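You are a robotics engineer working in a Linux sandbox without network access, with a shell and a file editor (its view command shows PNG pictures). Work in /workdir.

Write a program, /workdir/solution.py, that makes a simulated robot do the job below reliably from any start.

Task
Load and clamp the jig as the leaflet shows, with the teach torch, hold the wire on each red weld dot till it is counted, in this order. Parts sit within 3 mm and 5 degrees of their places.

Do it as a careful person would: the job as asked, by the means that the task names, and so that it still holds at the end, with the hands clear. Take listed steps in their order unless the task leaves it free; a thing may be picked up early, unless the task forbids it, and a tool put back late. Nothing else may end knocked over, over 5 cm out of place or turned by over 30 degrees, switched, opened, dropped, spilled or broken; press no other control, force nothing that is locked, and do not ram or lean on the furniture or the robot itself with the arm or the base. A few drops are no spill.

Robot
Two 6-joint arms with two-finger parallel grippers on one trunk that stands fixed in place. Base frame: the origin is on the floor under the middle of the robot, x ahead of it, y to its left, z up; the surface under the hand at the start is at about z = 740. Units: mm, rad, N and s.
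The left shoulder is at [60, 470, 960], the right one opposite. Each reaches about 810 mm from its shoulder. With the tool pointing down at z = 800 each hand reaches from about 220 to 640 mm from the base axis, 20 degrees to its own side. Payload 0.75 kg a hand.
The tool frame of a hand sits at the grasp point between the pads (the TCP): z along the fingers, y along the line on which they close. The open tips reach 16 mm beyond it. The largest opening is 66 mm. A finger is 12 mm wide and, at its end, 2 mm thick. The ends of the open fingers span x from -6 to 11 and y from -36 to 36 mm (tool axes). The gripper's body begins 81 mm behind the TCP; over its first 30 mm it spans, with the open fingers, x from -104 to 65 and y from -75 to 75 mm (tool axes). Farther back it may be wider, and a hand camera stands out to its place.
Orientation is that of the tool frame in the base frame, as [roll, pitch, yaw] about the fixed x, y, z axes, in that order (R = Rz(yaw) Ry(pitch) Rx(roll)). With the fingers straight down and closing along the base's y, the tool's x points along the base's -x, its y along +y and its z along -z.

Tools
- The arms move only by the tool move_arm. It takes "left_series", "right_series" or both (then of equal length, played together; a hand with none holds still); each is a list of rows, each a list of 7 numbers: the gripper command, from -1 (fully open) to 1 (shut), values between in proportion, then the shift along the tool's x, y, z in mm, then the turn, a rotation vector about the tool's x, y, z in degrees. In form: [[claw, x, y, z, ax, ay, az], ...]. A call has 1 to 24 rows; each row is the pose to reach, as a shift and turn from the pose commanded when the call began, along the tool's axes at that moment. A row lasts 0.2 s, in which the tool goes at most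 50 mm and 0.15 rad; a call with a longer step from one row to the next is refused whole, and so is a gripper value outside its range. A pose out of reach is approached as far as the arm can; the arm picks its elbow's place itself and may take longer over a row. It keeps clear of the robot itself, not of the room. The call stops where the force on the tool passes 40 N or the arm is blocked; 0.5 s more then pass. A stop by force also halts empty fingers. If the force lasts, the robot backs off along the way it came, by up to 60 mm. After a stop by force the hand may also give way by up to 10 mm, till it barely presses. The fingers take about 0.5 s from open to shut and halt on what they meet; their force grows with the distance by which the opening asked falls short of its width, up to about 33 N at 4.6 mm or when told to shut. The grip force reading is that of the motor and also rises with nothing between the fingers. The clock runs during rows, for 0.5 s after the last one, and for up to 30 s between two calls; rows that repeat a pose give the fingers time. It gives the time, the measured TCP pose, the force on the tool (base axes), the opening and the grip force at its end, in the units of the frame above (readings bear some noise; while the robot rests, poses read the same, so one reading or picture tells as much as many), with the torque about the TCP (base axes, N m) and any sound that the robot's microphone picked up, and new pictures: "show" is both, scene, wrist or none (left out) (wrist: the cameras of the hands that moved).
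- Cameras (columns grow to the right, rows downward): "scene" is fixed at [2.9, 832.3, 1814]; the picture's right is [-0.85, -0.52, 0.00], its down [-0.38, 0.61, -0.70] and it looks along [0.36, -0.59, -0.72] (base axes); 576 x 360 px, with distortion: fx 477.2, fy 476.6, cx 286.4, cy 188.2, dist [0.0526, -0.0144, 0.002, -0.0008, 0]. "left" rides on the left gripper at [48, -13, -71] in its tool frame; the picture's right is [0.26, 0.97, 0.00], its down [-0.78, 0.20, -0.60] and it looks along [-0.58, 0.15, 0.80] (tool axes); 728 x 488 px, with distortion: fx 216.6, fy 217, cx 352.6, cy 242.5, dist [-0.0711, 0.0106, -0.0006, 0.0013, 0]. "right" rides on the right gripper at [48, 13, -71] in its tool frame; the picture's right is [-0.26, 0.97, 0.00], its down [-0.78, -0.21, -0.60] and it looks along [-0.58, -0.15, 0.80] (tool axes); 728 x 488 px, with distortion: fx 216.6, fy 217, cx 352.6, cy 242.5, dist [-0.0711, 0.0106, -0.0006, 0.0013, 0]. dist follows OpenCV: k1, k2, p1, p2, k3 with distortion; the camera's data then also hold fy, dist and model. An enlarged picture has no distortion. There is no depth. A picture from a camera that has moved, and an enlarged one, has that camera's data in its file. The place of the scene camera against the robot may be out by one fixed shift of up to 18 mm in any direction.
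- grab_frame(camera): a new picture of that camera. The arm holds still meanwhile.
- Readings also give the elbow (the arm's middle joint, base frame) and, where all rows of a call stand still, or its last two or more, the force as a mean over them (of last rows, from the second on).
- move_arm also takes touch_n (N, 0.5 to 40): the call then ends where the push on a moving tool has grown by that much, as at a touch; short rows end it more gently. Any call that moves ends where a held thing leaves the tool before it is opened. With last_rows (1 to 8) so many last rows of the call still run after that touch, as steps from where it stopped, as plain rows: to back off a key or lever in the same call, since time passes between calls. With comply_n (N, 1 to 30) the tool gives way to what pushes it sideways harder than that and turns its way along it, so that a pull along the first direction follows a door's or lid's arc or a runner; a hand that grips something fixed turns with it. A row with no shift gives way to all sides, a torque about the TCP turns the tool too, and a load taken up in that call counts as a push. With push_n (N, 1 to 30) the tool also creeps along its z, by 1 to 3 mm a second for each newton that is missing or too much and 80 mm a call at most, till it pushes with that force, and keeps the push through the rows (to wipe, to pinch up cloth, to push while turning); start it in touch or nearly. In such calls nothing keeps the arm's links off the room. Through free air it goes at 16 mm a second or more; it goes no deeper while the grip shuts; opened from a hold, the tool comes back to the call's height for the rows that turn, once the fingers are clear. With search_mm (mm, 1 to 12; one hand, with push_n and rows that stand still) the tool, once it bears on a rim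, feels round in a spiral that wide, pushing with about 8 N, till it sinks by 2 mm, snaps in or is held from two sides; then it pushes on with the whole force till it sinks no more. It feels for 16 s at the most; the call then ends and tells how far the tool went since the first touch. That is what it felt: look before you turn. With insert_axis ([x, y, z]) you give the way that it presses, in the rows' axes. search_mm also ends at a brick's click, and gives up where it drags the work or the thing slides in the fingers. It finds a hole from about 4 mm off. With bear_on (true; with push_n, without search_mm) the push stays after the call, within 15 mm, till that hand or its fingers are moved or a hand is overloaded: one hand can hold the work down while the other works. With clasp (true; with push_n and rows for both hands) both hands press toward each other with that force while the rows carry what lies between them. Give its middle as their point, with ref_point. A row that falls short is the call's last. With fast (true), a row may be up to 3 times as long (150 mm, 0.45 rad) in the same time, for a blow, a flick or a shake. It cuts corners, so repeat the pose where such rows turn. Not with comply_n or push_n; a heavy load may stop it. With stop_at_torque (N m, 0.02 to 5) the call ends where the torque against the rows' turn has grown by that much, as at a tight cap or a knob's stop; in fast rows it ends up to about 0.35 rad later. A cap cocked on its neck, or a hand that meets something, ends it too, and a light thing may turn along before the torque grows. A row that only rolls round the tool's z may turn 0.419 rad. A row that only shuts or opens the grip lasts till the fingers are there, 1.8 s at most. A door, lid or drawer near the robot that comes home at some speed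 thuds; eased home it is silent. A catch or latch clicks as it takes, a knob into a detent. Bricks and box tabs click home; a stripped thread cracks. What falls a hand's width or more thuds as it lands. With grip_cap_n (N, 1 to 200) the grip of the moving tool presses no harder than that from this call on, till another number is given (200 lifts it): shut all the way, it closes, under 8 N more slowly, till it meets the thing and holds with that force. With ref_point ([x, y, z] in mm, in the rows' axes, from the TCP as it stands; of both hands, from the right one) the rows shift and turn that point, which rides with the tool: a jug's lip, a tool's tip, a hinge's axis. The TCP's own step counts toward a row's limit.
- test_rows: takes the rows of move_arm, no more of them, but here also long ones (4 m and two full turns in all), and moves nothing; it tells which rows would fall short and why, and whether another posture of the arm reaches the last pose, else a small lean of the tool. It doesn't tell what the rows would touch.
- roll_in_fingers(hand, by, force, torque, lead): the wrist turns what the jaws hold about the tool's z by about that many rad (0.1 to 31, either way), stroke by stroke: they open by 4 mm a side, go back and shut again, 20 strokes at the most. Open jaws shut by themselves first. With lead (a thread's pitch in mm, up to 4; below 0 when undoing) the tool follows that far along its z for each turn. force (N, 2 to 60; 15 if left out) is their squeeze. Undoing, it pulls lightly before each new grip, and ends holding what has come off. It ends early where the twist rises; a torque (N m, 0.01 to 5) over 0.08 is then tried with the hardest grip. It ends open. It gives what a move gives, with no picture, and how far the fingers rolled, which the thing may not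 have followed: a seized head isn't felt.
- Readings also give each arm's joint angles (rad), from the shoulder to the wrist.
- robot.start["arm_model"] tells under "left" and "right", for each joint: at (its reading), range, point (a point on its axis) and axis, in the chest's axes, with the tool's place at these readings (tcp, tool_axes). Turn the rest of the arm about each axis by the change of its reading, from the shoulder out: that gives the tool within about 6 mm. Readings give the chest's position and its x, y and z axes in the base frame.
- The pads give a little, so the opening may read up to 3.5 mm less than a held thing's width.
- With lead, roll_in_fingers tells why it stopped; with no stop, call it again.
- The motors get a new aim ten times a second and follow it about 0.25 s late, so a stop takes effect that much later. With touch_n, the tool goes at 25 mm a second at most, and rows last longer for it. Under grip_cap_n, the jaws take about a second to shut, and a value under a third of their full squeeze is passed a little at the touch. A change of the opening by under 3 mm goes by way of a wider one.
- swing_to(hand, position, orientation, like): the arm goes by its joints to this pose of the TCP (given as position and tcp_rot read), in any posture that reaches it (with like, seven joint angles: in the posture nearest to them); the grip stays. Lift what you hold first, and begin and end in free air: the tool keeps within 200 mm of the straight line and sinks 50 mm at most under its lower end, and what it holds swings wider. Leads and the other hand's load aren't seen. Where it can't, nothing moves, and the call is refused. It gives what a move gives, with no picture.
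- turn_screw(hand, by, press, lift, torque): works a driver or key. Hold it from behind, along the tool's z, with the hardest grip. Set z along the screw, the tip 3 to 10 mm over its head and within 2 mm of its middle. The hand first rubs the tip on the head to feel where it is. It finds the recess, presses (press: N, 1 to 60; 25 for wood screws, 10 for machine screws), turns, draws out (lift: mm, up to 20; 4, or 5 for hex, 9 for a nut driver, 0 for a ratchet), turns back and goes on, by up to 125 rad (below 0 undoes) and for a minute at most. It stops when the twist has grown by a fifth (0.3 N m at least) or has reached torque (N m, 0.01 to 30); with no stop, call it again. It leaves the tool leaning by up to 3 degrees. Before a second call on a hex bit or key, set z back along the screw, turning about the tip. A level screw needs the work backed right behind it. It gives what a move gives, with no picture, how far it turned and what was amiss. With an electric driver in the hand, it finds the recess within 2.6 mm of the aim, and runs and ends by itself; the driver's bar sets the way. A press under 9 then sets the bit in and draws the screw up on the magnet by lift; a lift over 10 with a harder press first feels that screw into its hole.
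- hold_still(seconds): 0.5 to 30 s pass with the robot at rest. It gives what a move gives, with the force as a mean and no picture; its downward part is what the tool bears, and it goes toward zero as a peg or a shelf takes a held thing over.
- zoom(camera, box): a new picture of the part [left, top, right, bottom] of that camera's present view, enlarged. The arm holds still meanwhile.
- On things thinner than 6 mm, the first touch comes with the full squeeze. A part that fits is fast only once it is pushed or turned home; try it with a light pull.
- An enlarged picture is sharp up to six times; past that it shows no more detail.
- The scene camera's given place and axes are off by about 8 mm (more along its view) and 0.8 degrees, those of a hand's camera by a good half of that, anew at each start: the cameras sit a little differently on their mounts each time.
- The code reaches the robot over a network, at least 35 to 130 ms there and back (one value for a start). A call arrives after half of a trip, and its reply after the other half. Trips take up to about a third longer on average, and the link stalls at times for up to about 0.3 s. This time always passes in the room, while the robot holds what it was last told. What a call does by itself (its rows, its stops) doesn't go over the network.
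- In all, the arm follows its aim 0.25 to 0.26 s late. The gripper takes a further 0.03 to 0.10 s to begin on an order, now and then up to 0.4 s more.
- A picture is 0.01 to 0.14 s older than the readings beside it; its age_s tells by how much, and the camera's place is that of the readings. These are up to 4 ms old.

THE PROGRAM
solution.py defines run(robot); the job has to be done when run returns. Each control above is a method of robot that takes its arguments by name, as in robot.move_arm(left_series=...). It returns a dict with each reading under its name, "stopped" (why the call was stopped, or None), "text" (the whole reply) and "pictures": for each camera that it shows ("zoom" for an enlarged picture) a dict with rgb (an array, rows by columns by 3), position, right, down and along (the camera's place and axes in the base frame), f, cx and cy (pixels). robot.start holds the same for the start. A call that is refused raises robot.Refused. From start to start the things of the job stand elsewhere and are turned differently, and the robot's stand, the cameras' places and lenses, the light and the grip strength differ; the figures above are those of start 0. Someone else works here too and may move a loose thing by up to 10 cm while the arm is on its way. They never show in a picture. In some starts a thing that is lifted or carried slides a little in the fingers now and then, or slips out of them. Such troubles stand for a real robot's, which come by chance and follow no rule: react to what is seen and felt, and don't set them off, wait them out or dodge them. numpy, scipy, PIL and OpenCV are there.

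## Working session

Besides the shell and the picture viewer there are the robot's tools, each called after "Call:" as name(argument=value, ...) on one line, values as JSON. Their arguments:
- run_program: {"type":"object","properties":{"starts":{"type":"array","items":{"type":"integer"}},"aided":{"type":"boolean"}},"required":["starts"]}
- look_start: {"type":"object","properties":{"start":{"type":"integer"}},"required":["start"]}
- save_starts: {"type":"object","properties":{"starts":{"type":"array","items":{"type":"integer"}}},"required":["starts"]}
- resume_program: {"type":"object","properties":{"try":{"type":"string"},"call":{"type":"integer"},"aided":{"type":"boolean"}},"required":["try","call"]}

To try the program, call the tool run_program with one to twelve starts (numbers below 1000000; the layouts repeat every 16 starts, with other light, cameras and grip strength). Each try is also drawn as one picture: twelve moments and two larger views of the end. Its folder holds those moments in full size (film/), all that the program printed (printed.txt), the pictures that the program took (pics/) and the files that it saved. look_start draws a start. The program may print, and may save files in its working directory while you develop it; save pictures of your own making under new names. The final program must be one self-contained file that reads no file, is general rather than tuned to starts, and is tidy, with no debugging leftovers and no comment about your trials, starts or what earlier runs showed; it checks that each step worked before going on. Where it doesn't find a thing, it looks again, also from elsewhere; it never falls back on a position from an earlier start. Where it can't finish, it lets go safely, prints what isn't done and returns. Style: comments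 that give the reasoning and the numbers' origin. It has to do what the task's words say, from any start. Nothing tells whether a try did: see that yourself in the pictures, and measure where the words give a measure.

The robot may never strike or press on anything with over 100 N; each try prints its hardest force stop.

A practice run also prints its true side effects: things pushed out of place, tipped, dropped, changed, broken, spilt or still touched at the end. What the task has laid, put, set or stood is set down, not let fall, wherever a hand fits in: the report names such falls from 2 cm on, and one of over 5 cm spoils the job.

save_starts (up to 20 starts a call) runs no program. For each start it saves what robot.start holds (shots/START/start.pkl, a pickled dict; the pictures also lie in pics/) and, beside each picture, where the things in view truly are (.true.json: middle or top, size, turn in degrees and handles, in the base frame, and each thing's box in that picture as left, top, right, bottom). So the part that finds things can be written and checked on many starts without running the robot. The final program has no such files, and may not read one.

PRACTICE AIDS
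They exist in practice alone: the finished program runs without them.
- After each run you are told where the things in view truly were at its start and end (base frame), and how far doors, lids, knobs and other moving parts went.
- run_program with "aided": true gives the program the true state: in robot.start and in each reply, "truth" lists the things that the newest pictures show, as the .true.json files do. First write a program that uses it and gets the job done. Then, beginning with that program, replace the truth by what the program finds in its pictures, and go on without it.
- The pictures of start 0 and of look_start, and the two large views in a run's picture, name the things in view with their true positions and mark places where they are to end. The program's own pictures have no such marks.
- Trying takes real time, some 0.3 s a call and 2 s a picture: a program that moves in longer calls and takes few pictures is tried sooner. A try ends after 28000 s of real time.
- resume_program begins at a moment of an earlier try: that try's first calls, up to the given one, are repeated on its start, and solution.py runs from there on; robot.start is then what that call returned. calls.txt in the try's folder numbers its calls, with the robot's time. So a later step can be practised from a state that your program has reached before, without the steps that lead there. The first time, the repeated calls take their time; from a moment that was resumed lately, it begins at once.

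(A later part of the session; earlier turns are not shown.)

```bash
cd /workdir; cat src/p3_vision.py
```

```text
# ------------------------------------------------------------------ pictures

def sample(image, pixels):
    x, y = np.moveaxis(np.array(pixels, np.float32, ndmin=3), 2, 0)
    values = cv2.remap(image, x, y, cv2.INTER_LINEAR, borderMode=cv2.BORDER_REPLICATE)
    return values.reshape(pixels.shape[:-1] + image.shape[2:])


class View:
    """A picture, its camera's pose, and the solids of the hand that stand in its way."""

    def __init__(self, picture):
        self.rgb = np.asarray(picture['rgb'], np.float32)
        self.size = np.array(self.rgb.shape[1::-1])
        self.focal = np.array([picture['f'], picture.get('fy', picture['f'])])
        self.middle = np.array([picture['cx'], picture['cy']]) - 0.5  # given from the pixel's corner
        self.dist = np.array(picture.get('dist', np.zeros(5)), float)
        self.pose = shift(*picture['position'])
        axes = np.array([picture['right'], picture['down'], picture['along']]).T
        self.pose[:3, :3] = Rotation.from_matrix(axes).as_matrix()
        self.hand, self.gradients = [], {}

    @property
    def eye(self):
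        return self.pose[:3, 3]

    def project(self, points):
        seen = carry(inverse(self.pose), points)
        x, y = (np.clip(seen[..., k] / np.maximum(seen[..., 2], 1e-3), -9, 9) for k in (0, 1))
        k1, k2, p1, p2, k3 = self.dist
        r2 = x * x + y * y
        gain = 1 + r2 * (k1 + r2 * (k2 + r2 * k3))
        bent = np.stack([x * gain + 2 * p1 * x * y + p2 * (r2 + 2 * x * x),
                         y * gain + 2 * p2 * x * y + p1 * (r2 + 2 * y * y)], -1)
        return bent * self.focal + self.middle

    def rays(self, pixels):
        flat = ((np.array(pixels, float) - self.middle) / self.focal).reshape(-1, 1, 2)
        flat = cv2.undistortPointsIter(flat, np.eye(3), self.dist, None, None, (3, 40, 1e-7))
        return unit(np.c_[flat[:, 0], np.ones(len(flat))]) @ self.pose[:3, :3].T

    def on_level(self, pixels, z):
        rays = self.rays(pixels)
        return self.eye + rays * ((z - self.eye[2]) / np.minimum(rays[:, 2], -1e-3))[:, None]

    def frames(self, points):
        pixels = self.project(points)
        return ((pixels > 3) & (pixels < self.size - 4)).all(-1)

    def shows(self, points, solids):
        shown, solids = self.frames(points), self.hand + solids
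        lows, highs = bounds(solids)
        # Only a sight line through the sphere about a solid needs a closer look.
        offsets, radii = (lows + highs) / 2 - self.eye, length(highs - lows) / 2
        near = (offsets @ unit(points - self.eye).T) ** 2 > (length(offsets) ** 2 - radii ** 2)[:, None]
        for i in np.flatnonzero(near.any(1)):
            doubtful = shown & near[i]
            shown[doubtful] = ~solids[i].hides(points[doubtful], self.eye)
        return shown

    def contour(self, outline, solids):
        """The samples that this camera sees as a silhouette or as a ring, about 2 px apart."""
        sight = unit(self.eye - outline[:, 0])
        one, other = (outline[:, 2] * sight).sum(1), (outline[:, 3] * sight).sum(1)
        lit = (outline[:, 4] != PALE).any(1) | (outline[:, 2, 2] > 0.6)  # metal is pale only from above
        outline = outline[(one * other < 0) | ((one == other) & (one > 0.15) & lit)]
        outline = outline[self.shows(outline[:, 0], solids)]
        cells = (self.project(outline[:, 0]) / 2).astype(int)
        return outline[np.unique(cells, axis=0, return_index=True)[1]]

    def linearise(self, contour, about):
        """Pixels, outward normals, and how the pixels move with a step of the frame `about`."""
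        points = contour[:, 0]
        pixels = self.project(points)
        slope = np.stack([self.project(points + e * 0.01) - pixels for e in np.eye(3)], -1) * 100
        normals = unit(np.einsum('nij,nj->ni', slope, contour[:, 1]))[:, ::-1] * (1, -1)
        outward = np.einsum('nij,nj->ni', slope, contour[:, 2] + contour[:, 3])
        flat = (contour[:, 2] == contour[:, 3]).all(1)
        outward[flat] = np.einsum('nij,nj->ni', slope, np.cross(contour[:, 1], contour[:, 2]))[flat]
        normals *= np.sign((normals * outward).sum(1))[:, None]
        axes, arms = about[:3, :3].T, points - about[:3, 3]
        motion = [arms * 0 + a for a in axes] + [np.radians(np.cross(a, arms)) for a in axes]
        return pixels, normals, slope @ np.stack(motion, -1)

    def support(self, pixels, normals, tones, blur):
        """From -1 to 1: whether edges run as these normals say. Grain and clutter give 0 on average."""
        if blur not in self.gradients:
            smooth = cv2.GaussianBlur(self.rgb, (0, 0), blur) * 1.25 * np.hypot(blur, 1)  # a step's height
            self.gradients[blur] = [cv2.Sobel(smooth.astype(np.float32), -1, k, 1 - k, ksize=1) for k in (1, 0)]
        right, down = (sample(gradient, pixels) for gradient in self.gradients[blur])
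        (x, y), tones = np.float32(normals.T[..., None]), np.float32(tones)
        across = np.maximum(edge_strength(-right * x - down * y, tones), 0) ** 2
        along = edge_strength(right * y - down * x, tones) ** 2
        return (across - along) / (across + along + 14 ** 2)


def edge_strength(fall, tones):
    """How strongly a fall of colour, from inside to outside, speaks for an edge of these tones."""
    change = 1.2 * np.einsum('...i,...i', fall, fall) - 0.3 * fall.sum(-1) ** 2  # glints have no hue
    return np.where(tones.any(-1), np.einsum('...i,...i', fall, tones), np.sqrt(abs(change)))


class Match:
    """A fitted step, what the picture says of it, and how well the picture's edges support it."""

    def __init__(self, step=np.zeros(6), contour=np.zeros((0, 5, 3)), support=(), information=np.zeros((6, 6))):
        self.step, self.contour, self.support, self.information = step, contour, support, information
        weights = sample_weights(contour)
        self.share = weights @ support / (weights.sum() + 1)
        # Even a wrong outline can be pushed about till a third of it is supported.
        self.evidence = np.sum(support - 0.4 * weights) if len(contour) else -np.inf


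def sample_weights(contour):
    """Bare metal often mirrors its background so well that its edge does not show."""
    return np.where(contour[:, 4].any(1), 1, 0.4)


def search(view, contour, about, spread, trials):
    """The step of `about` that lays a contour best on edges: a grid over 3 sigma of `spread`."""
    stride = 1 + len(contour) // 110
    pixels, normals, motion = view.linearise(contour[::stride], about)
    root = np.linalg.cholesky(spread)
    _, sizes, ways = np.linalg.svd((motion @ root).reshape(-1, 6) / np.sqrt(len(pixels)), full_matrices=False)
    pitch = 1.25
    while np.prod(2 * np.round(3 * sizes / pitch) + 1) > trials:
        pitch *= 1.25
    counts = np.round(3 * sizes / pitch).astype(int)
    grid = combinations(*[np.arange(-n, n + 1) * 3 / max(n, 1) for n in counts]).T
    steps = grid @ ways @ root.T
    places = pixels + (steps @ motion.reshape(-1, 6).T).reshape(len(steps), -1, 2)
    scores = view.support(places, normals, contour[::stride, 4], 0.6 * pitch).mean(1) - 0.004 * (grid ** 2).sum(1)
    return steps[scores.argmax()], pitch


def match(view, outline, own, others, about, spread, rough=False):
    """Fit an outline to the picture by a step of the frame `about`, of covariance `spread`.

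    The solids `own` move with the outline, `others` stay; both may hide parts of it.
    """
    def contour_at(step):
        T = about @ to_pose(step) @ inverse(about)
        seen = view.contour(carry_outline(T, outline), moved(own, T) + others)
        return carry_outline(inverse(T), seen)

    contour = contour_at(np.zeros(6))
    if len(contour) < 8:
        return Match()
    step, pitch = search(view, contour, about, spread, 600 if rough else 4000)
    prior = np.linalg.inv(spread)
    for k, reach in enumerate([2 + 1.5 * pitch, 2 + pitch, 3, 2.5, 2, 2, 2][:4 if rough else 7]):
        if k in (0, 3) and not rough:
            contour = contour_at(step)
            if len(contour) < 8:
                return Match()
        frame = about @ to_pose(step)
        pixels, normals, motion = view.linearise(carry_outline(frame @ inverse(about), contour), frame)
        across = np.arange(-reach - 1, reach + 1.01, 0.25)
        colours = sample(view.rgb, pixels[:, None] + across[:, None] * normals[:, None])
        strength = np.maximum(edge_strength(colours[:, :-6] - colours[:, 6:], contour[:, 4:]), 0)
        peak = (strength[:, 1:-1] >= strength[:, :-2]) & (strength[:, 1:-1] > strength[:, 2:])
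        strength, across = strength[:, 1:-1], across[4:-4]
        best = (strength * peak * np.exp(-(across / reach) ** 2)).argmax(1)
        top = (strength * peak)[np.arange(len(best)), best]
        crest = np.maximum(strength - 0.75 * top[:, None], 1e-9) * (abs(across - across[best, None]) < 1.1)
        miss = crest @ across / crest.sum(1)
        # Grain is about 4 grey levels; a clear edge is good to 0.6 px; far misses are other things.
        weight = top ** 2 / (top ** 2 + 12 ** 2) / (1 + (miss / (0.3 * reach)) ** 2) ** 2 / 0.6 ** 2
        slope = np.einsum('ni,nij->nj', normals, motion)
        information = slope.T * weight @ slope
        change = np.linalg.solve(information + prior, slope.T * weight @ miss - prior @ step)
        step = to_step(to_pose(step) @ to_pose(change))
    # The models are true to 0.3 mm.
    slack = 0.3 * length(slope[:, :3])
    support = view.support(pixels + normals * np.clip(miss, -slack, slack)[:, None], normals, contour[:, 4], 0.75)
    return Match(step, contour, support, information)


def blobs(mask, least):
    _, _, stats, centres = cv2.connectedComponentsWithStats(mask.astype(np.uint8))
    return centres[1:][stats[1:, cv2.CC_STAT_AREA] >= least]


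def brass_blobs(view):
    """Brass lacks blue far more than the bench's wood does, and has more green than the red grips."""
    red, green, blue = np.moveaxis(view.rgb, 2, 0)
    return blobs(((green - blue) / (green + blue + 20) > 0.27) & (green > 0.55 * red), 5)


def from_above(view, z, xs, ys):
    """The picture laid on the level z: rows run along x, columns along y."""
    points = combinations(xs, ys, [z]).T
    return sample(view.rgb, view.project(points).reshape(len(xs), len(ys), 2)), points


def jig_guesses(view):
    """Places in the robot's frame at which the picture shows the stops' pattern, best first."""
    xs, ys = np.arange(100, 900, 2.0), np.arange(-700, 700, 2.0)
    _, green, blue = np.moveaxis(from_above(view, PLATE + 7, xs, ys)[0], 2, 0)
    pattern = np.zeros((101, 161), np.float32)
    for stop in STOPS:
        (i, j), (k, l) = np.round([stop.low[:2] / 2, stop.high[:2] / 2]).astype(int) + (50, 80)
        pattern[i:k + 1, j:l + 1] = 1
    score = cv2.matchTemplate((green - blue) / (green + blue + 20),
                              cv2.GaussianBlur(pattern, (0, 0), 1.5), cv2.TM_CCOEFF_NORMED)
    return [shift(xs[i + 50], ys[j + 80]) for i, j in peaks(score, 15, 0.15)[:3]]


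def peaks(score, apart, least):
    """The cells of a map's local maxima, highest first."""
    highest = cv2.dilate(score, np.ones((2 * apart + 1,) * 2, np.uint8))
    cells = np.argwhere((score == highest) & (score > least))
    return cells[np.argsort(-score[tuple(cells.T)])]


def align_with_stops(view):
    """Correct a camera's pose that is up to 20 degrees and some centimetres off.

    Any two blobs, laid on two stops that are as far apart, give a turn; the best turns are refined.
    """
    def axes(rays):
        middle, across = unit(rays[0] + rays[1]), unit(rays[0] - rays[1])
        return np.stack([middle, across, np.cross(middle, across)], -1)

    def misses(step, start):
        """From each stop to the nearest blob, levelling off at 6 mm since some stops are hidden."""
        sights = carry(inverse(start @ to_pose(step)), stops)
        gaps = seen[(sights @ seen.T).argmax(1)] * length(sights)[:, None] - sights
        return np.r_[(gaps / np.hypot(length(gaps), 6)[:, None]).ravel(), step[:3] / 50]

    pixels = brass_blobs(view)
    if len(pixels) < 8:
        return False
    seen = view.rays(pixels) @ view.pose[:3, :3]
    stops = carry(inverse(view.pose), [stop.points.mean(0) for stop in STOPS])
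    pairs = np.argwhere(seen @ unit(stops).T > np.cos(np.radians(28)))
    if len(set(pairs[:, 0])) < 8:
        return False
    drawn = pairs[np.random.default_rng(0).integers(len(pairs), size=(2, 80000))]
    a, b = seen[drawn[..., 0]], unit(stops)[drawn[..., 1]]
    alike = np.argsort(abs(length(a[0] - a[1]) - length(b[0] - b[1])) + 0.2 * length(a[0] - a[1] - b[0] + b[1])
                       > 0.2 * length(b[0] - b[1]) - 0.01, kind='stable')[:3000]
    turns = axes(b[:, alike]) @ axes(a[:, alike]).transpose(0, 2, 1)
    scores = [np.maximum((unit(stops) @ turned @ seen.T).max(1), np.cos(np.radians(2))).sum() for turned in turns]
    starts = [to_pose(np.r_[0, 0, 0, spin])
              for spin in Rotation.from_matrix(turns[np.argsort(scores)[-60::3]]).as_rotvec(degrees=True)]
    fit, start = min(((least_squares(misses, np.zeros(6), x_scale=[5] * 3 + [1] * 3, ftol=1e-4, args=[start]), start)
                      for start in starts), key=lambda pair: pair[0].cost)
    view.pose = view.pose @ start @ to_pose(fit.x)
    return len(stops) - 2 * fit.cost > 7  # about the number of stops that are hit


def sigmas(*values):
    return np.diag(np.square(values, dtype=float))


def locate_camera(view, others, spread):
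    """Fit a camera to the jig. Gives the match, its step now being the camera's own, or None."""
    before = view.pose
    for rough in (False, True):
        view.pose = before
        # A grid search is sure up to about a degree; beyond that the blobs come first.
        if align_with_stops(view) if rough else spread.diagonal()[3:].max() < 1:
            fit = match(view, JIG_OUTLINE, FIXED, others, view.pose,
                        sigmas(3, 3, 3, 0.6, 0.6, 0.4) if rough else spread)
            if fit.share > 0.5 and len(fit.contour) > 70:
                view.pose = view.pose @ inverse(to_pose(fit.step))
                fit.step = to_step(inverse(before) @ view.pose)
                return fit
    view.pose = before
    return None


def measure(view, kind, pose, others, about, spread, rough=False):
    """Fit a thing that is thought to be at a pose. The match's `pose` is where it is seen."""
    fit = match(view, carry_outline(pose, kind.outline), moved(kind.solids, pose), others, about, spread, rough)
    fit.pose, fit.contour = about @ to_pose(fit.step) @ inverse(about) @ pose, carry_outline(inverse(pose), fit.contour)
    return fit
```

```bash
cd /workdir; cat src/p4_parts.py
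```

```text
# ------------------------------------------------------------------ recognising parts

SURE = 0.55  # the share of support that shows a part; a wrong outline gets about a third
# Pale things that are no parts; the last are the plate's bolts and label, and the rack's screws.
DECOYS = [TEACH_UNIT, *CLAMP_BASES, *[turned([(7, 0), (7, 4)]).moved(shift(*bolt)) for bolt in BOLTS],
          box((-118, -88), (62, 150), (PLATE, PLATE + 1), spacing=20),
          *[box((x - 7, x + 7), (-242, -227), (TABLE, TABLE + 7)) for x in (-175, 155)]]


def rested(kind, pose):
    """The nearest pose in which a part rests on the bench or on the plate."""
    rest = max(kind.rests, key=lambda rest: rest[2, :3] @ pose[2, :3])
    level = PLATE if JIG_PLATE.distance(np.r_[pose[:2, 3], TABLE + 8]) < 0 else TABLE
    return shift(*pose[:2, 3], level) @ turn('z', heading((pose @ inverse(rest))[:3, 0])) @ rest


def levelled(kind, pose):
    """A peg looks the same however it is spun. When it leans, its y is kept level."""
    if kind in PEGS and 10 < tilt(pose[:3, 2]) < 170:
        return shift(*pose[:3, 3]) @ turn('z', heading(pose[:3, 2])) @ turn('y', tilt(pose[:3, 2]))
    return pose


def distance_between(kind, one, other):
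    """How far a part's ends are apart in two poses; for a bar, those of its top face."""
    ends = [(0, 0, 0), (0, 0, kind.high[2])] if kind in PEGS else [kind.high * (x, 0, 1) for x in (-1, 1)]
    return min(length(carry(one @ spin, ends) - carry(other, ends)).max() for spin in kind.spins)


def colour_votes(view, kind):
    """From -1 to 1 for each pixel: whether it has the colour of this kind of part's top.

    The wood's red is the measure of the light. A pin's blue passes its red by 0.65 of that or more,
    the rack's by 0.25. Steel seen from above is a grey of 0.9 or more, all else of less than 0.75.
    """
    red, _, blue = np.moveaxis(view.rgb, 2, 0)
    light = np.median(np.r_[red[(blue < 0.8 * red) & (blue > 0.3 * red) & (red > 60)], 160])
    excess = (blue - red) / light - 0.45 if kind is PIN else (1.5 * view.rgb.min(2) - 0.5 * view.rgb.max(2)) / light - 0.75
    return np.float32(np.clip(excess / 0.12, -1, 1))


def colour_map(view, kind, known):
    """The votes in 2 mm cells at the height of a bar's top, with 0 for all that is hidden or known."""
    votes, covered = colour_votes(view, kind), np.zeros(view.rgb.shape[:2], np.uint8)
    for solid in view.hand + known + DECOYS:
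        ahead = solid.points[unit(solid.points - view.eye) @ view.pose[:3, 2] > 0.3]
        if len(ahead):
            cv2.fillConvexPoly(covered, cv2.convexHull(np.int32(view.project(ahead).round())), 1)
    votes[cv2.dilate(covered, np.ones((3, 3))) > 0] = 0
    points = combinations(np.arange(-250, 320, 2), np.arange(-640, 640, 2), [TABLE + 25]).T.reshape(285, 640, 3)
    return sample(votes, view.project(points)) * (view.frames(points) & (tilt(unit(view.eye - points)) < 66)), points


def contrast(votes, inside, *outsides):
    """For each cell, from -1 to 1, how far the votes are for the area inside and against the others."""
    kernel = 0.65 * inside / inside.sum() - 0.35 * np.mean([outside / outside.sum() for outside in outsides], 0)
    scores = cv2.filter2D(votes, -1, np.float32(kernel), borderType=cv2.BORDER_CONSTANT)
    scores[:22] = 0  # the pale floor shows beside the front edge of the bench
    return scores


def peg_suspects(view, kind, known):
    """Points on the sight lines of patches like a peg's head, or like the glint along a fallen bush."""
    votes, points = colour_map(view, kind, known)
    x, y = np.mgrid[-24:25:2, -24:25:2]
    radius = np.hypot(x, y)
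    scores = [contrast(votes, radius < 9, abs(radius - 19) < 4)]
    for way in circle(16)[:8] if kind is BUSH else []:
        across = abs(y * way[0] - x * way[1])
        scores.append(contrast(votes, (across < 3) & (radius < 14), (across > 9) & (radius < 20), radius > 22) - 0.2)
    return [points[[i], j] for i, j in peaks(np.max(scores, 0), 9, 0.42)[:8]]


def bar_suspects(view, kind, known):
    """The ends of strips of a bar's size: pale inside, and not so beside them or beyond their ends."""
    votes, points = colour_map(view, kind, known)
    half, ways, scores = kind.high[0], circle(90)[:45], []
    x, y = np.mgrid[-half // 2 - 13:half // 2 + 14, -half // 2 - 13:half // 2 + 14] * 2
    for way in ways:
        along, across = abs(x * way[0] + y * way[1]) - half, abs(y * way[0] - x * way[1])
        scores.append(contrast(votes, (along < 0) & (across < 11), (along < 0) & (abs(across - 19) < 4),
                               (abs(along - 14) < 6) & (across < 10)))
    best = np.argmax(scores, 0)
    return [points[i, j] + np.outer((-half, half), ways[best[i, j]])
            for i, j in peaks(np.max(scores, 0), 10, 0.5 if kind is RAIL else 0.6)[:6]]


def peg_poses(kind, eye, ends):
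    """Poses with the coloured patch on this sight line: first in every rest, then propped up."""
    upright, lying, inverted = kind.rests

    def on_line(rest, yaw, level):
        pose = shift(z=level) @ turn('z', yaw) @ rest
        anchor = carry(pose, (0, 0, 11 if kind is PIN or rest is upright else -3))
        return shift(*eye + (ends[0] - eye) * (eye - anchor)[2] / (eye - ends[0])[2] - anchor) @ pose

    ways = [(upright, 0), (inverted, 0)] + [(lying, yaw) for yaw in range(0, 360, 15)]
    poses = [on_line(*way, level) for way in ways for level in (TABLE, PLATE, PLATE + 12, FRAME)]
    yield [pose for pose in poses if abs(rested(kind, pose) - pose).max() < 1] or poses[:2]
    yield poses + [on_line(shift(z=-carry(turn('y', lean), kind.points)[:, 2].min()) @ turn('y', lean), yaw, level)
                   for lean in (25, 50, 115) for yaw in range(0, 360, 30) for level in (TABLE, PLATE)]


def bar_poses(kind, eye, ends):
    """Poses with the top's ends on these sight lines: on the bench, then propped up, then also rolled."""
    def on_lines(levels, roll):
        a, b = eye + (ends - eye) * ((eye[2] - 25 - np.array(levels)) / (eye - ends)[:, 2])[:, None]
        top = shift(*(a + b) / 2) @ turn('z', heading(b - a)) @ turn('y', tilt(unit(b - a)) - 90)
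        return top @ turn('x', roll) @ shift(z=-12.5)

    yield on_lines((TABLE, TABLE), 0) @ shift(*combinations((-14, 0, 14), (-10, 0, 10)))
    for rolls in ([0], [-25, 25]):
        yield [on_lines(levels, roll) for levels in TABLE + combinations(*[range(0, 61, 15)] * 2).T for roll in rolls]


def best_fit(view, kind, poses, others):
    """The best match of a part that lies within a centimetre or so of one of these poses."""
    size = np.degrees(1 / np.maximum(length(kind.corners[:, None] * (1 - np.eye(3))).max(0), 25))  # per mm

    def on_level(pose, rough):
        return measure(view, kind, pose, others, shift(*pose[:3, 3]), sigmas(3.5, 3.5, 2, 0.6, 0.6, 2.5 * size[2]), rough)

    ranked = sorted((on_level(pose, True) for pose in poses), key=lambda fit: -fit.evidence)
    best = max((on_level(fit.pose, False) for fit in ranked[:4]), key=lambda fit: fit.evidence)
    # It may lie askew; and which face of a bar is up shows only in the holes and marks.
    for roll in (0, 90, 180, 270) if kind in BARS else [0]:
        pose = best.pose @ turn('x', roll)
        fit = measure(view, kind, pose, others, pose, sigmas(3, 3, 3, *3 * size) / (9 if roll else 1))
        if fit.evidence > best.evidence + 3 + (0 if roll else 0.15 * abs(best.evidence)):
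            best = fit
    best.pose = levelled(kind, best.pose)
    return best


def settled(view, kind, pose, rest):
    """A picture tells a part's distance only to a twentieth; its resting on something tells it better."""
    middle = kind.solids[0].high * (0, 0, kind in PEGS)
    sight = carry(pose, middle) - view.eye
    stretch = (carry(rest, middle) - view.eye)[2] / sight[2] - 1
    rest = shift(*carry(pose, middle) + sight * stretch - carry(rest, middle)) @ rest
    likely = abs(stretch) < 0.025 + 4 / length(sight) and distance_between(kind, shift(*sight * stretch) @ pose, rest) < 4
    return rest if likely else pose


def could_be_rail(view, pose, others):
    """Whether what looks like a tube may go on: beyond an end is neither bare bench nor another thing."""
    votes = colour_votes(view, RAIL)
    for end in (-1, 1):
        strip = carry(pose, combinations(end * np.arange(58, 150, 5), (-7, 7), [11]).T)
        bare = view.shows(strip, others) & (sample(votes, view.project(strip)) < -0.5)
        if bare.sum() < 6 and min(solid.distance(strip).min() for solid in others) > -3:
            return True
    return False


def is_whole(view, kind, fit, others):
    """Whether a match is of a whole part, and not of a piece of some other thing."""
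    if fit.share < SURE or len(fit.contour) < 20:
        return False
    body = kind.solids[0].moved(fit.pose)
    shown = view.shows(body.points[body.points[:, 2] > body.points[:, 2].mean()], others).mean()
    if kind in PEGS:
        return shown > 0.6
    beyond = fit.contour[:, 0, 0] / (kind.high[0] - 0.5)
    ends = [np.mean(fit.support[end]) for end in (beyond > 1, beyond < -1) if end.sum() > 3]
    if kind is not RAIL and (len(ends) < 2 or could_be_rail(view, fit.pose, others)):
        return False
    return shown > 0.6 and min(ends, default=0) > 0.4


def identify(view, kinds, ends, others, thorough):
    """The part of one of these kinds that a suspect is, or None. Propped-up ones take long to try."""
    found = []
    for poses in (peg_poses if kinds[0] in PEGS else bar_poses)(kinds[0], view.eye, ends):
        found += [(best_fit(view, kind, poses, others), kind) for kind in kinds]
        # Marks down, a marked tube looks like the plain one: that has the first claim.
        fit, kind = max(found, key=lambda pair: pair[0].evidence + 3 * (pair[1] is PLAIN))
        if fit.share > 0.75 or not thorough:
            break
    identify.fit=fit
    pose = settled(view, kind, fit.pose, rested(kind, fit.pose))
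    return Thing(kind, pose) if is_whole(view, kind, fit, others) else None


def is_gone(view, part, others):
    """Whether the place of a part's top is in plain view and lacks its colour."""
    body = part.solids[0]
    top = body.points[body.points[:, 2] > body.high[2] - 3]
    top = 0.7 * top + 0.3 * top.mean(0)
    near = length(part.place - view.eye) < 320 and tilt(unit(view.eye - part.place)) < 50
    return near and view.shows(top, others).all() and sample(colour_votes(view, part.kind), view.project(top)).max() < -0.5
```

```bash
cd /workdir; cat src/p5_arm.py
```

```text
# ------------------------------------------------------------------ an arm

class Trouble(Exception):
    """A step that did not work, and what was seen or felt."""


# The links as robot.start['arm_model'] gives them: waist, shoulder, elbow, roll, pitch, roll.
SHOULDERS = {'left': shift(60, 470, 960), 'right': shift(60, -470, 960)}
LINKS = [(shift(), 'z'), (shift(), 'y'), (shift(59.55, 0, 300), 'y'),
         (shift(z=200), 'z'), (shift(z=100), 'y'), (shift(z=199.7), 'z')]
# Rough masses (kg) and their places on links 1 to 5: only the shape of the sag matters.
MASSES = [(0.8, (20, 0, 200)), (0.32, (0, 0, 105)), (0.41, (0, 0, 51)), (0.12, (0, 0, 50)),
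          (0.6, (-15, 0, -105))]
# Within the joints' ranges. The shoulder gets no farther than 66.5 degrees, near a straight elbow
# friction reads as a crash, and near a straight wrist the two rolls spin.
LOWEST = np.array([-120, -60, 33, -150, 8, -171.0])
HIGHEST = np.array([120, 66.5, 150, 150, 122, 171.0])
# How far each joint rests from its command after moving backward (first row) and forward.
FRICTION = np.array([[0.12, 2.4, 0.6, 0.1, 0.1, 0.0], [-0.1, 0.25, 0.1, -0.1, -0.1, -0.2]])
FULL_SQUEEZE = 200  # N: as a cap on the grip, this lifts it
# What may be wrong in the readings, as standard deviations: the shoulder's pose, the joints' zeros,
# their sag per N m, their gain per radian, the tool's pose, and a rest that holds only nearby.
ERRORS = np.array([[15, 15, 6, 0.4, 0.4, 0.1], [1, 1.2, 1.2, 2, 1.5, 3.5], [0.01, 0.2, 0.3, 1, 0.8, 2],
                   [0.2, 0.8, 0.4, 0.3, 0.3, 0.1], [1, 1, 1, 0.3, 0.3, 0.3],
                   [0.5, 0.5, 0.5, 0.12, 0.12, 0.1]])


def link_poses(q):
    turns = [link @ turn(axis, q[..., k]) for k, (link, axis) in enumerate(LINKS)]
    return list(itertools.accumulate(turns, np.matmul))


def joint_angles(T):
    """The inverse of link_poses, elbow up. Out of reach, the arm points toward the pose."""
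    wrist = T[..., :3, 3] - 199.7 * T[..., :3, 2]
    upper, crank = np.hypot(59.55, 300), np.degrees(np.arctan2(59.55, 300))
    bend = np.arccos(np.clip((length(wrist) ** 2 - upper ** 2 - 300 ** 2) / (600 * upper), -1,
                             np.cos(np.radians(LOWEST[2] - 7 - crank))))
    waist, elbow = heading(wrist), np.degrees(bend) + crank
    shoulder = tilt(unit(wrist)) - crank - np.degrees(np.arctan2(np.sin(bend), upper / 300 + np.cos(bend)))
    rest = turn('y', -shoulder - elbow) @ turn('z', -waist) @ T
    return np.stack([waist, shoulder, elbow, heading(rest[..., 2]), tilt(rest[..., 2]),
                     heading(rest[..., 2, :2] * (-1, 1))], -1)


def within_range(q):
    return ((q >= LOWEST) & (q <= HIGHEST)).all(-1)


def subdivide(corners, pace=1.0):
    """Joint angles, one set a row, along straight legs: about 30 mm or 7 degrees a row."""
    path = []
    for a, b in zip(corners, corners[1:]):
        n = int(np.max(abs(b - a) / (3.5, 3, 4, 7, 6, 7)) / pace) + 1
        path += [a + (b - a) * k / n for k in range(1, n + 1)]
    return path


class Arm:
    """One arm, moved by its joints in the jig's frame and calibrated by a Kalman filter."""

    def __init__(self, robot, name):
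        self.robot, self.name = robot, name
        self.shoulder = SHOULDERS[name]  # in the jig's frame, once the jig is found
        self.errors, self.spread = np.zeros(ERRORS.size), sigmas(*ERRORS.ravel())
        self.held, self.grip = None, None  # the thing in the hand, and the tool's pose in its frame
        self.read(robot.start)
        self.opening = min(self.gap, 66)
        self.aim, self.goal = self.q, self.q  # the command, and where it was to bring the joints
        self.lag = FRICTION.copy()
        self.mount = self.find_mount(View(robot.start['pictures'][name]))

    def take_command(self):
        """Rows count from the commanded pose, which no reading gives: so command a known one."""
        self.aim = self.goal = self.q
        try:
            self.read(self.robot.swing_to(hand=self.name, position=self.reply[self.name + '_position'],
                                          orientation=self.reply[self.name + '_tcp_rot'],
                                          like=self.reply[self.name + '_joint angles']))
        except self.robot.Refused:
            self.aim = self.q - FRICTION.mean(0)
        self.lag = FRICTION.copy()

    def read(self, reply):
        self.reply, self.gap = reply, reply[self.name + '_opening']
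        self.reading = shift(*reply[self.name + '_position'])
        self.reading[:3, :3] = Rotation.from_euler('xyz', reply[self.name + '_tcp_rot']).as_matrix()
        # The pose reads finer than the joints do.
        self.q = joint_angles(inverse(SHOULDERS[self.name]) @ self.reading)

    def find_mount(self, view):
        """The camera's pose on the tool, from where the fingers show in its picture."""
        view.pose = inverse(self.reading) @ view.pose
        fingers = finger_pair(FINGER_END, self.gap)
        outline = outline_of(fingers)
        fit = match(view, outline[outline[:, 0, 2] > -20], fingers, [], view.pose,
                    sigmas(3.5, 3.5, 5, 0.5, 0.5, 0.5))
        return view.pose @ inverse(to_pose(fit.step))

    def joint_errors(self, q, errors):
        _, zero, sag, gain, _, _ = errors.reshape(6, 6)
        links, torques, moment, weight = link_poses(q), np.zeros(q.shape), 0, 0
        for k in range(5, 0, -1):
            mass, place = MASSES[k - 1]
            moment, weight = moment + mass * links[k][..., :3, :] @ (*place, 1), weight + mass
            lever = moment - weight * links[k][..., :3, 3]
            axis = links[k][..., :3, 'xyz'.index(LINKS[k][1])]
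            torques[..., k] = (np.cross(lever, (0, 0, -0.00981)) * axis).sum(-1)
        return zero + sag * torques + gain * np.radians(q - (0, 25, 75, 0, 60, 0))

    def pose_at(self, q, errors=None):
        errors = self.errors if errors is None else errors
        tool = link_poses(q + self.joint_errors(q, errors))[-1]
        return self.shoulder @ to_pose(errors[:6]) @ tool @ to_pose(errors[24:30] + errors[30:])

    def joints_for(self, pose):
        errors = self.errors
        q = joint_angles(inverse(self.shoulder @ to_pose(errors[:6])) @ pose
                         @ inverse(to_pose(errors[24:30] + errors[30:])))
        return q - self.joint_errors(q - errors[6:12], errors)

    @property
    def pose(self):
        return self.pose_at(self.q)

    def place_camera(self, view):
        view.pose = self.pose @ self.mount
        view.hand = moved(finger_pair(FINGER, self.gap) + HAND_BODY[:1], self.pose)

    def calibrate(self, view, others):
        """Give a hand picture its true pose, and learn the arm's errors from it."""
        self.place_camera(view)
        hiding = others + (moved(self.held.kind.solids, self.load_pose) if self.held else [])
        expected = inverse(view.pose)

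        def linearised(errors):
            steps = np.array([to_step(expected @ self.pose_at(self.q, errors + nudge) @ self.mount)
                              for nudge in np.eye(len(errors) + 1, len(errors)) * 0.01])
            return steps[-1], (steps[:-1] - steps[-1]).T * 100

        _, slope = linearised(self.errors)
        fit = locate_camera(view, hiding, slope @ self.spread @ slope.T + sigmas(1, 1, 1, 0.2, 0.2, 0.2))
        if fit:
            # Neighbouring edge samples err alike, so a picture is trusted to 0.2 mm at best.
            noise = inverse(fit.information + sigmas(*[0.02] * 6)) * 3 + sigmas(0.2, 0.2, 0.2, 0.04, 0.04, 0.04)
            errors = self.errors
            for _ in range(3):
                step, slope = linearised(errors)
                gain = self.spread @ slope.T @ inverse(slope @ self.spread @ slope.T + noise)
                errors = self.errors + gain @ (fit.step - step + slope @ (errors - self.errors))
            self.errors, self.spread = errors, self.spread - gain @ slope @ self.spread
            self.spread = (self.spread + self.spread.T) / 2
        self.place_camera(view)
        return fit

    def forget_nearby(self, travel):
        """The error that holds only nearby fades over some 25 degrees of joint travel."""
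        kept = np.r_[np.ones(30), np.full(6, np.exp(-travel / 25))]
        self.errors = self.errors * kept
        self.spread = self.spread * np.outer(kept, kept) + np.diag((1 - kept ** 2) * ERRORS.ravel() ** 2)

    def send(self, aims, **options):
        """Command these joint angles, a row each. False if the robot stopped short."""
        aims = list(aims)
        while aims:
            start, steps = inverse(link_poses(self.aim)[-1]), [np.zeros(6)]
            # A rotation vector turns over at 180 degrees, so a call ends well before that.
            while aims and len(steps) <= 24 and length(steps[-1][3:]) < 120:
                step = to_step(start @ link_poses(aims[0])[-1])
                if (length((step - steps[-1]).reshape(2, 3)) < (48, 8.3)).all():
                    steps.append(step)
                    self.aim = aims.pop(0)
                else:
                    aims.insert(0, (self.aim + aims[0]) / 2)
            before, rows = self.q, np.insert(steps[1:], 0, 1 - self.opening / 33, axis=1).tolist()
            self.read(self.robot.move_arm(**{self.name + '_series': rows}, **({} if aims else options)))
            self.forget_nearby(length(self.q - before))
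            stopped = self.reply['stopped'] or ''
            if stopped:
                self.aim = self.goal = self.q  # after a stop the command is the measured pose
            if self.held and ('left the tool' in stopped or self.gap < 4):
                raise Trouble('the %s slipped out of the fingers' % self.let_go().kind.name)
            if stopped:
                return False
        return True

    def follow(self, path, free=True):
        """Bring the joints along a path, each commanded as far beyond it as friction holds it back.

        `free` says that nothing is in touch, so that any lag is the joints' own and can be learnt.
        """
        aims, aim, way = [], self.aim, np.full(6, -1)
        for q in path:
            moving = abs(q - self.goal) > 0.04
            way = np.where(moving, q > self.goal, way)
            aim = np.where(moving, q - self.lag[way, range(6)], aim)
            self.goal = np.where(moving, q, self.goal)
            aims.append(np.clip(aim, LOWEST - (3, 3, 7, 3, 4, 3), HIGHEST + (3, 0, 3, 3, 3, 3)))
        if not self.send(aims + aims[-1:]):
            return False
        for k in np.flatnonzero((way >= 0) & free):
            lag = self.lag[way[k], k] + 0.7 * (self.q[k] - self.goal[k])
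            self.lag[way[k], k] = np.clip(lag, FRICTION[way[k], k] - 1.8, FRICTION[way[k], k] + 1.8)
        return True

    def line(self, start, end, pace):
        """Joint angles along a straight move of the tool, `pace` mm a row."""
        step = to_step(inverse(start) @ end)
        n = int(max(length(step[:3]), 3 * length(step[3:])) / pace) + 1
        return list(self.joints_for(np.array([start @ to_pose(step * k / n) for k in range(1, n + 1)])))

    def slide(self, pose, pace=8.0, free=True):
        self.goal = self.q
        return self.follow(self.line(self.pose, pose, pace), free)

    def miss(self, pose, points=(FINGER_TIPS,)):
        """How far these points of the tool are from where a pose has them, in plan and upward."""
        misses = carry(self.pose, points) - carry(pose, points)
        return np.array([length(misses[:, :2]).max(), max(misses[:, 2], key=abs)])

    def reach(self, pose, tolerances, points=(FINGER_TIPS,)):
        """Move straight to a pose, and nudge the joints till the miss is within these tolerances.

        The joints stick and slip by a millimetre or two, so it is a matter of trying again.
        """
        def misses(wrist):
            return carry(self.pose_at(np.r_[self.q[:3], wrist]), points) - carry(pose, points)

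        self.slide(pose)
        for tries in range(8):
            if (abs(self.miss(pose, points)) < np.multiply(tolerances, 1 + tries / 7)).all():
                return
            target, self.goal = self.joints_for(pose), self.q
            # The wrist sticks least, so it makes up for what the other joints lack, if that is little.
            wrist = least_squares(lambda wrist: np.r_[misses(wrist)[:, :2].ravel(), (wrist - target[3:]) / 3], target[3:]).x
            if abs(wrist - target[3:]).max() < 1.3 and abs(misses(wrist)[:, 2]).max() < 0.8 * tolerances[1]:
                target = np.r_[self.q[:3], wrist]
            off = abs(target - self.q) > (0.06, 0.15, 0.15, 0.1, 0.08, 0.2)
            self.follow(subdivide([self.q, np.where(off, target, self.q)], 0.3))
        if (abs(self.miss(pose, points)) > np.add(tolerances, 3)).any():
            raise Trouble('the %s hand does not get to where it is sent' % self.name)

    def open(self, opening, squeeze=FULL_SQUEEZE):
        """Set the fingers and wait till they are there, or have halted on something."""
        self.opening = float(np.clip(opening, 0, 66))
        for _ in range(4):
            before = self.gap
            self.send([self.aim] * (3 if squeeze == FULL_SQUEEZE else 7), grip_cap_n=squeeze)
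            if abs(self.gap - self.opening) < 1.5 or abs(self.gap - before) < 0.5:
                return

    @property
    def solids(self):
        """The hand and what it holds, in the tool's frame."""
        return hand_solids(self.opening) + (moved(self.held.kind.solids, inverse(self.grip)) if self.held else [])

    @property
    def load_pose(self):
        return self.pose @ inverse(self.grip)

    def take(self, thing, pose):
        """Take a thing that was at this pose to be in the hand, whose fingers have centred it."""
        grip = inverse(pose) @ self.pose
        axis = np.eye(3)[2 if thing.kind in PEGS else 0]
        self.held, self.grip = thing, grip @ shift(y=carry(inverse(grip), carry(grip, FINGER_TIPS) * axis)[1])

    def let_go(self):
        """Take the held thing to be no longer in the hand."""
        thing, self.held = self.held, None
        thing.put(levelled(thing.kind, self.load_pose))
        return thing
```

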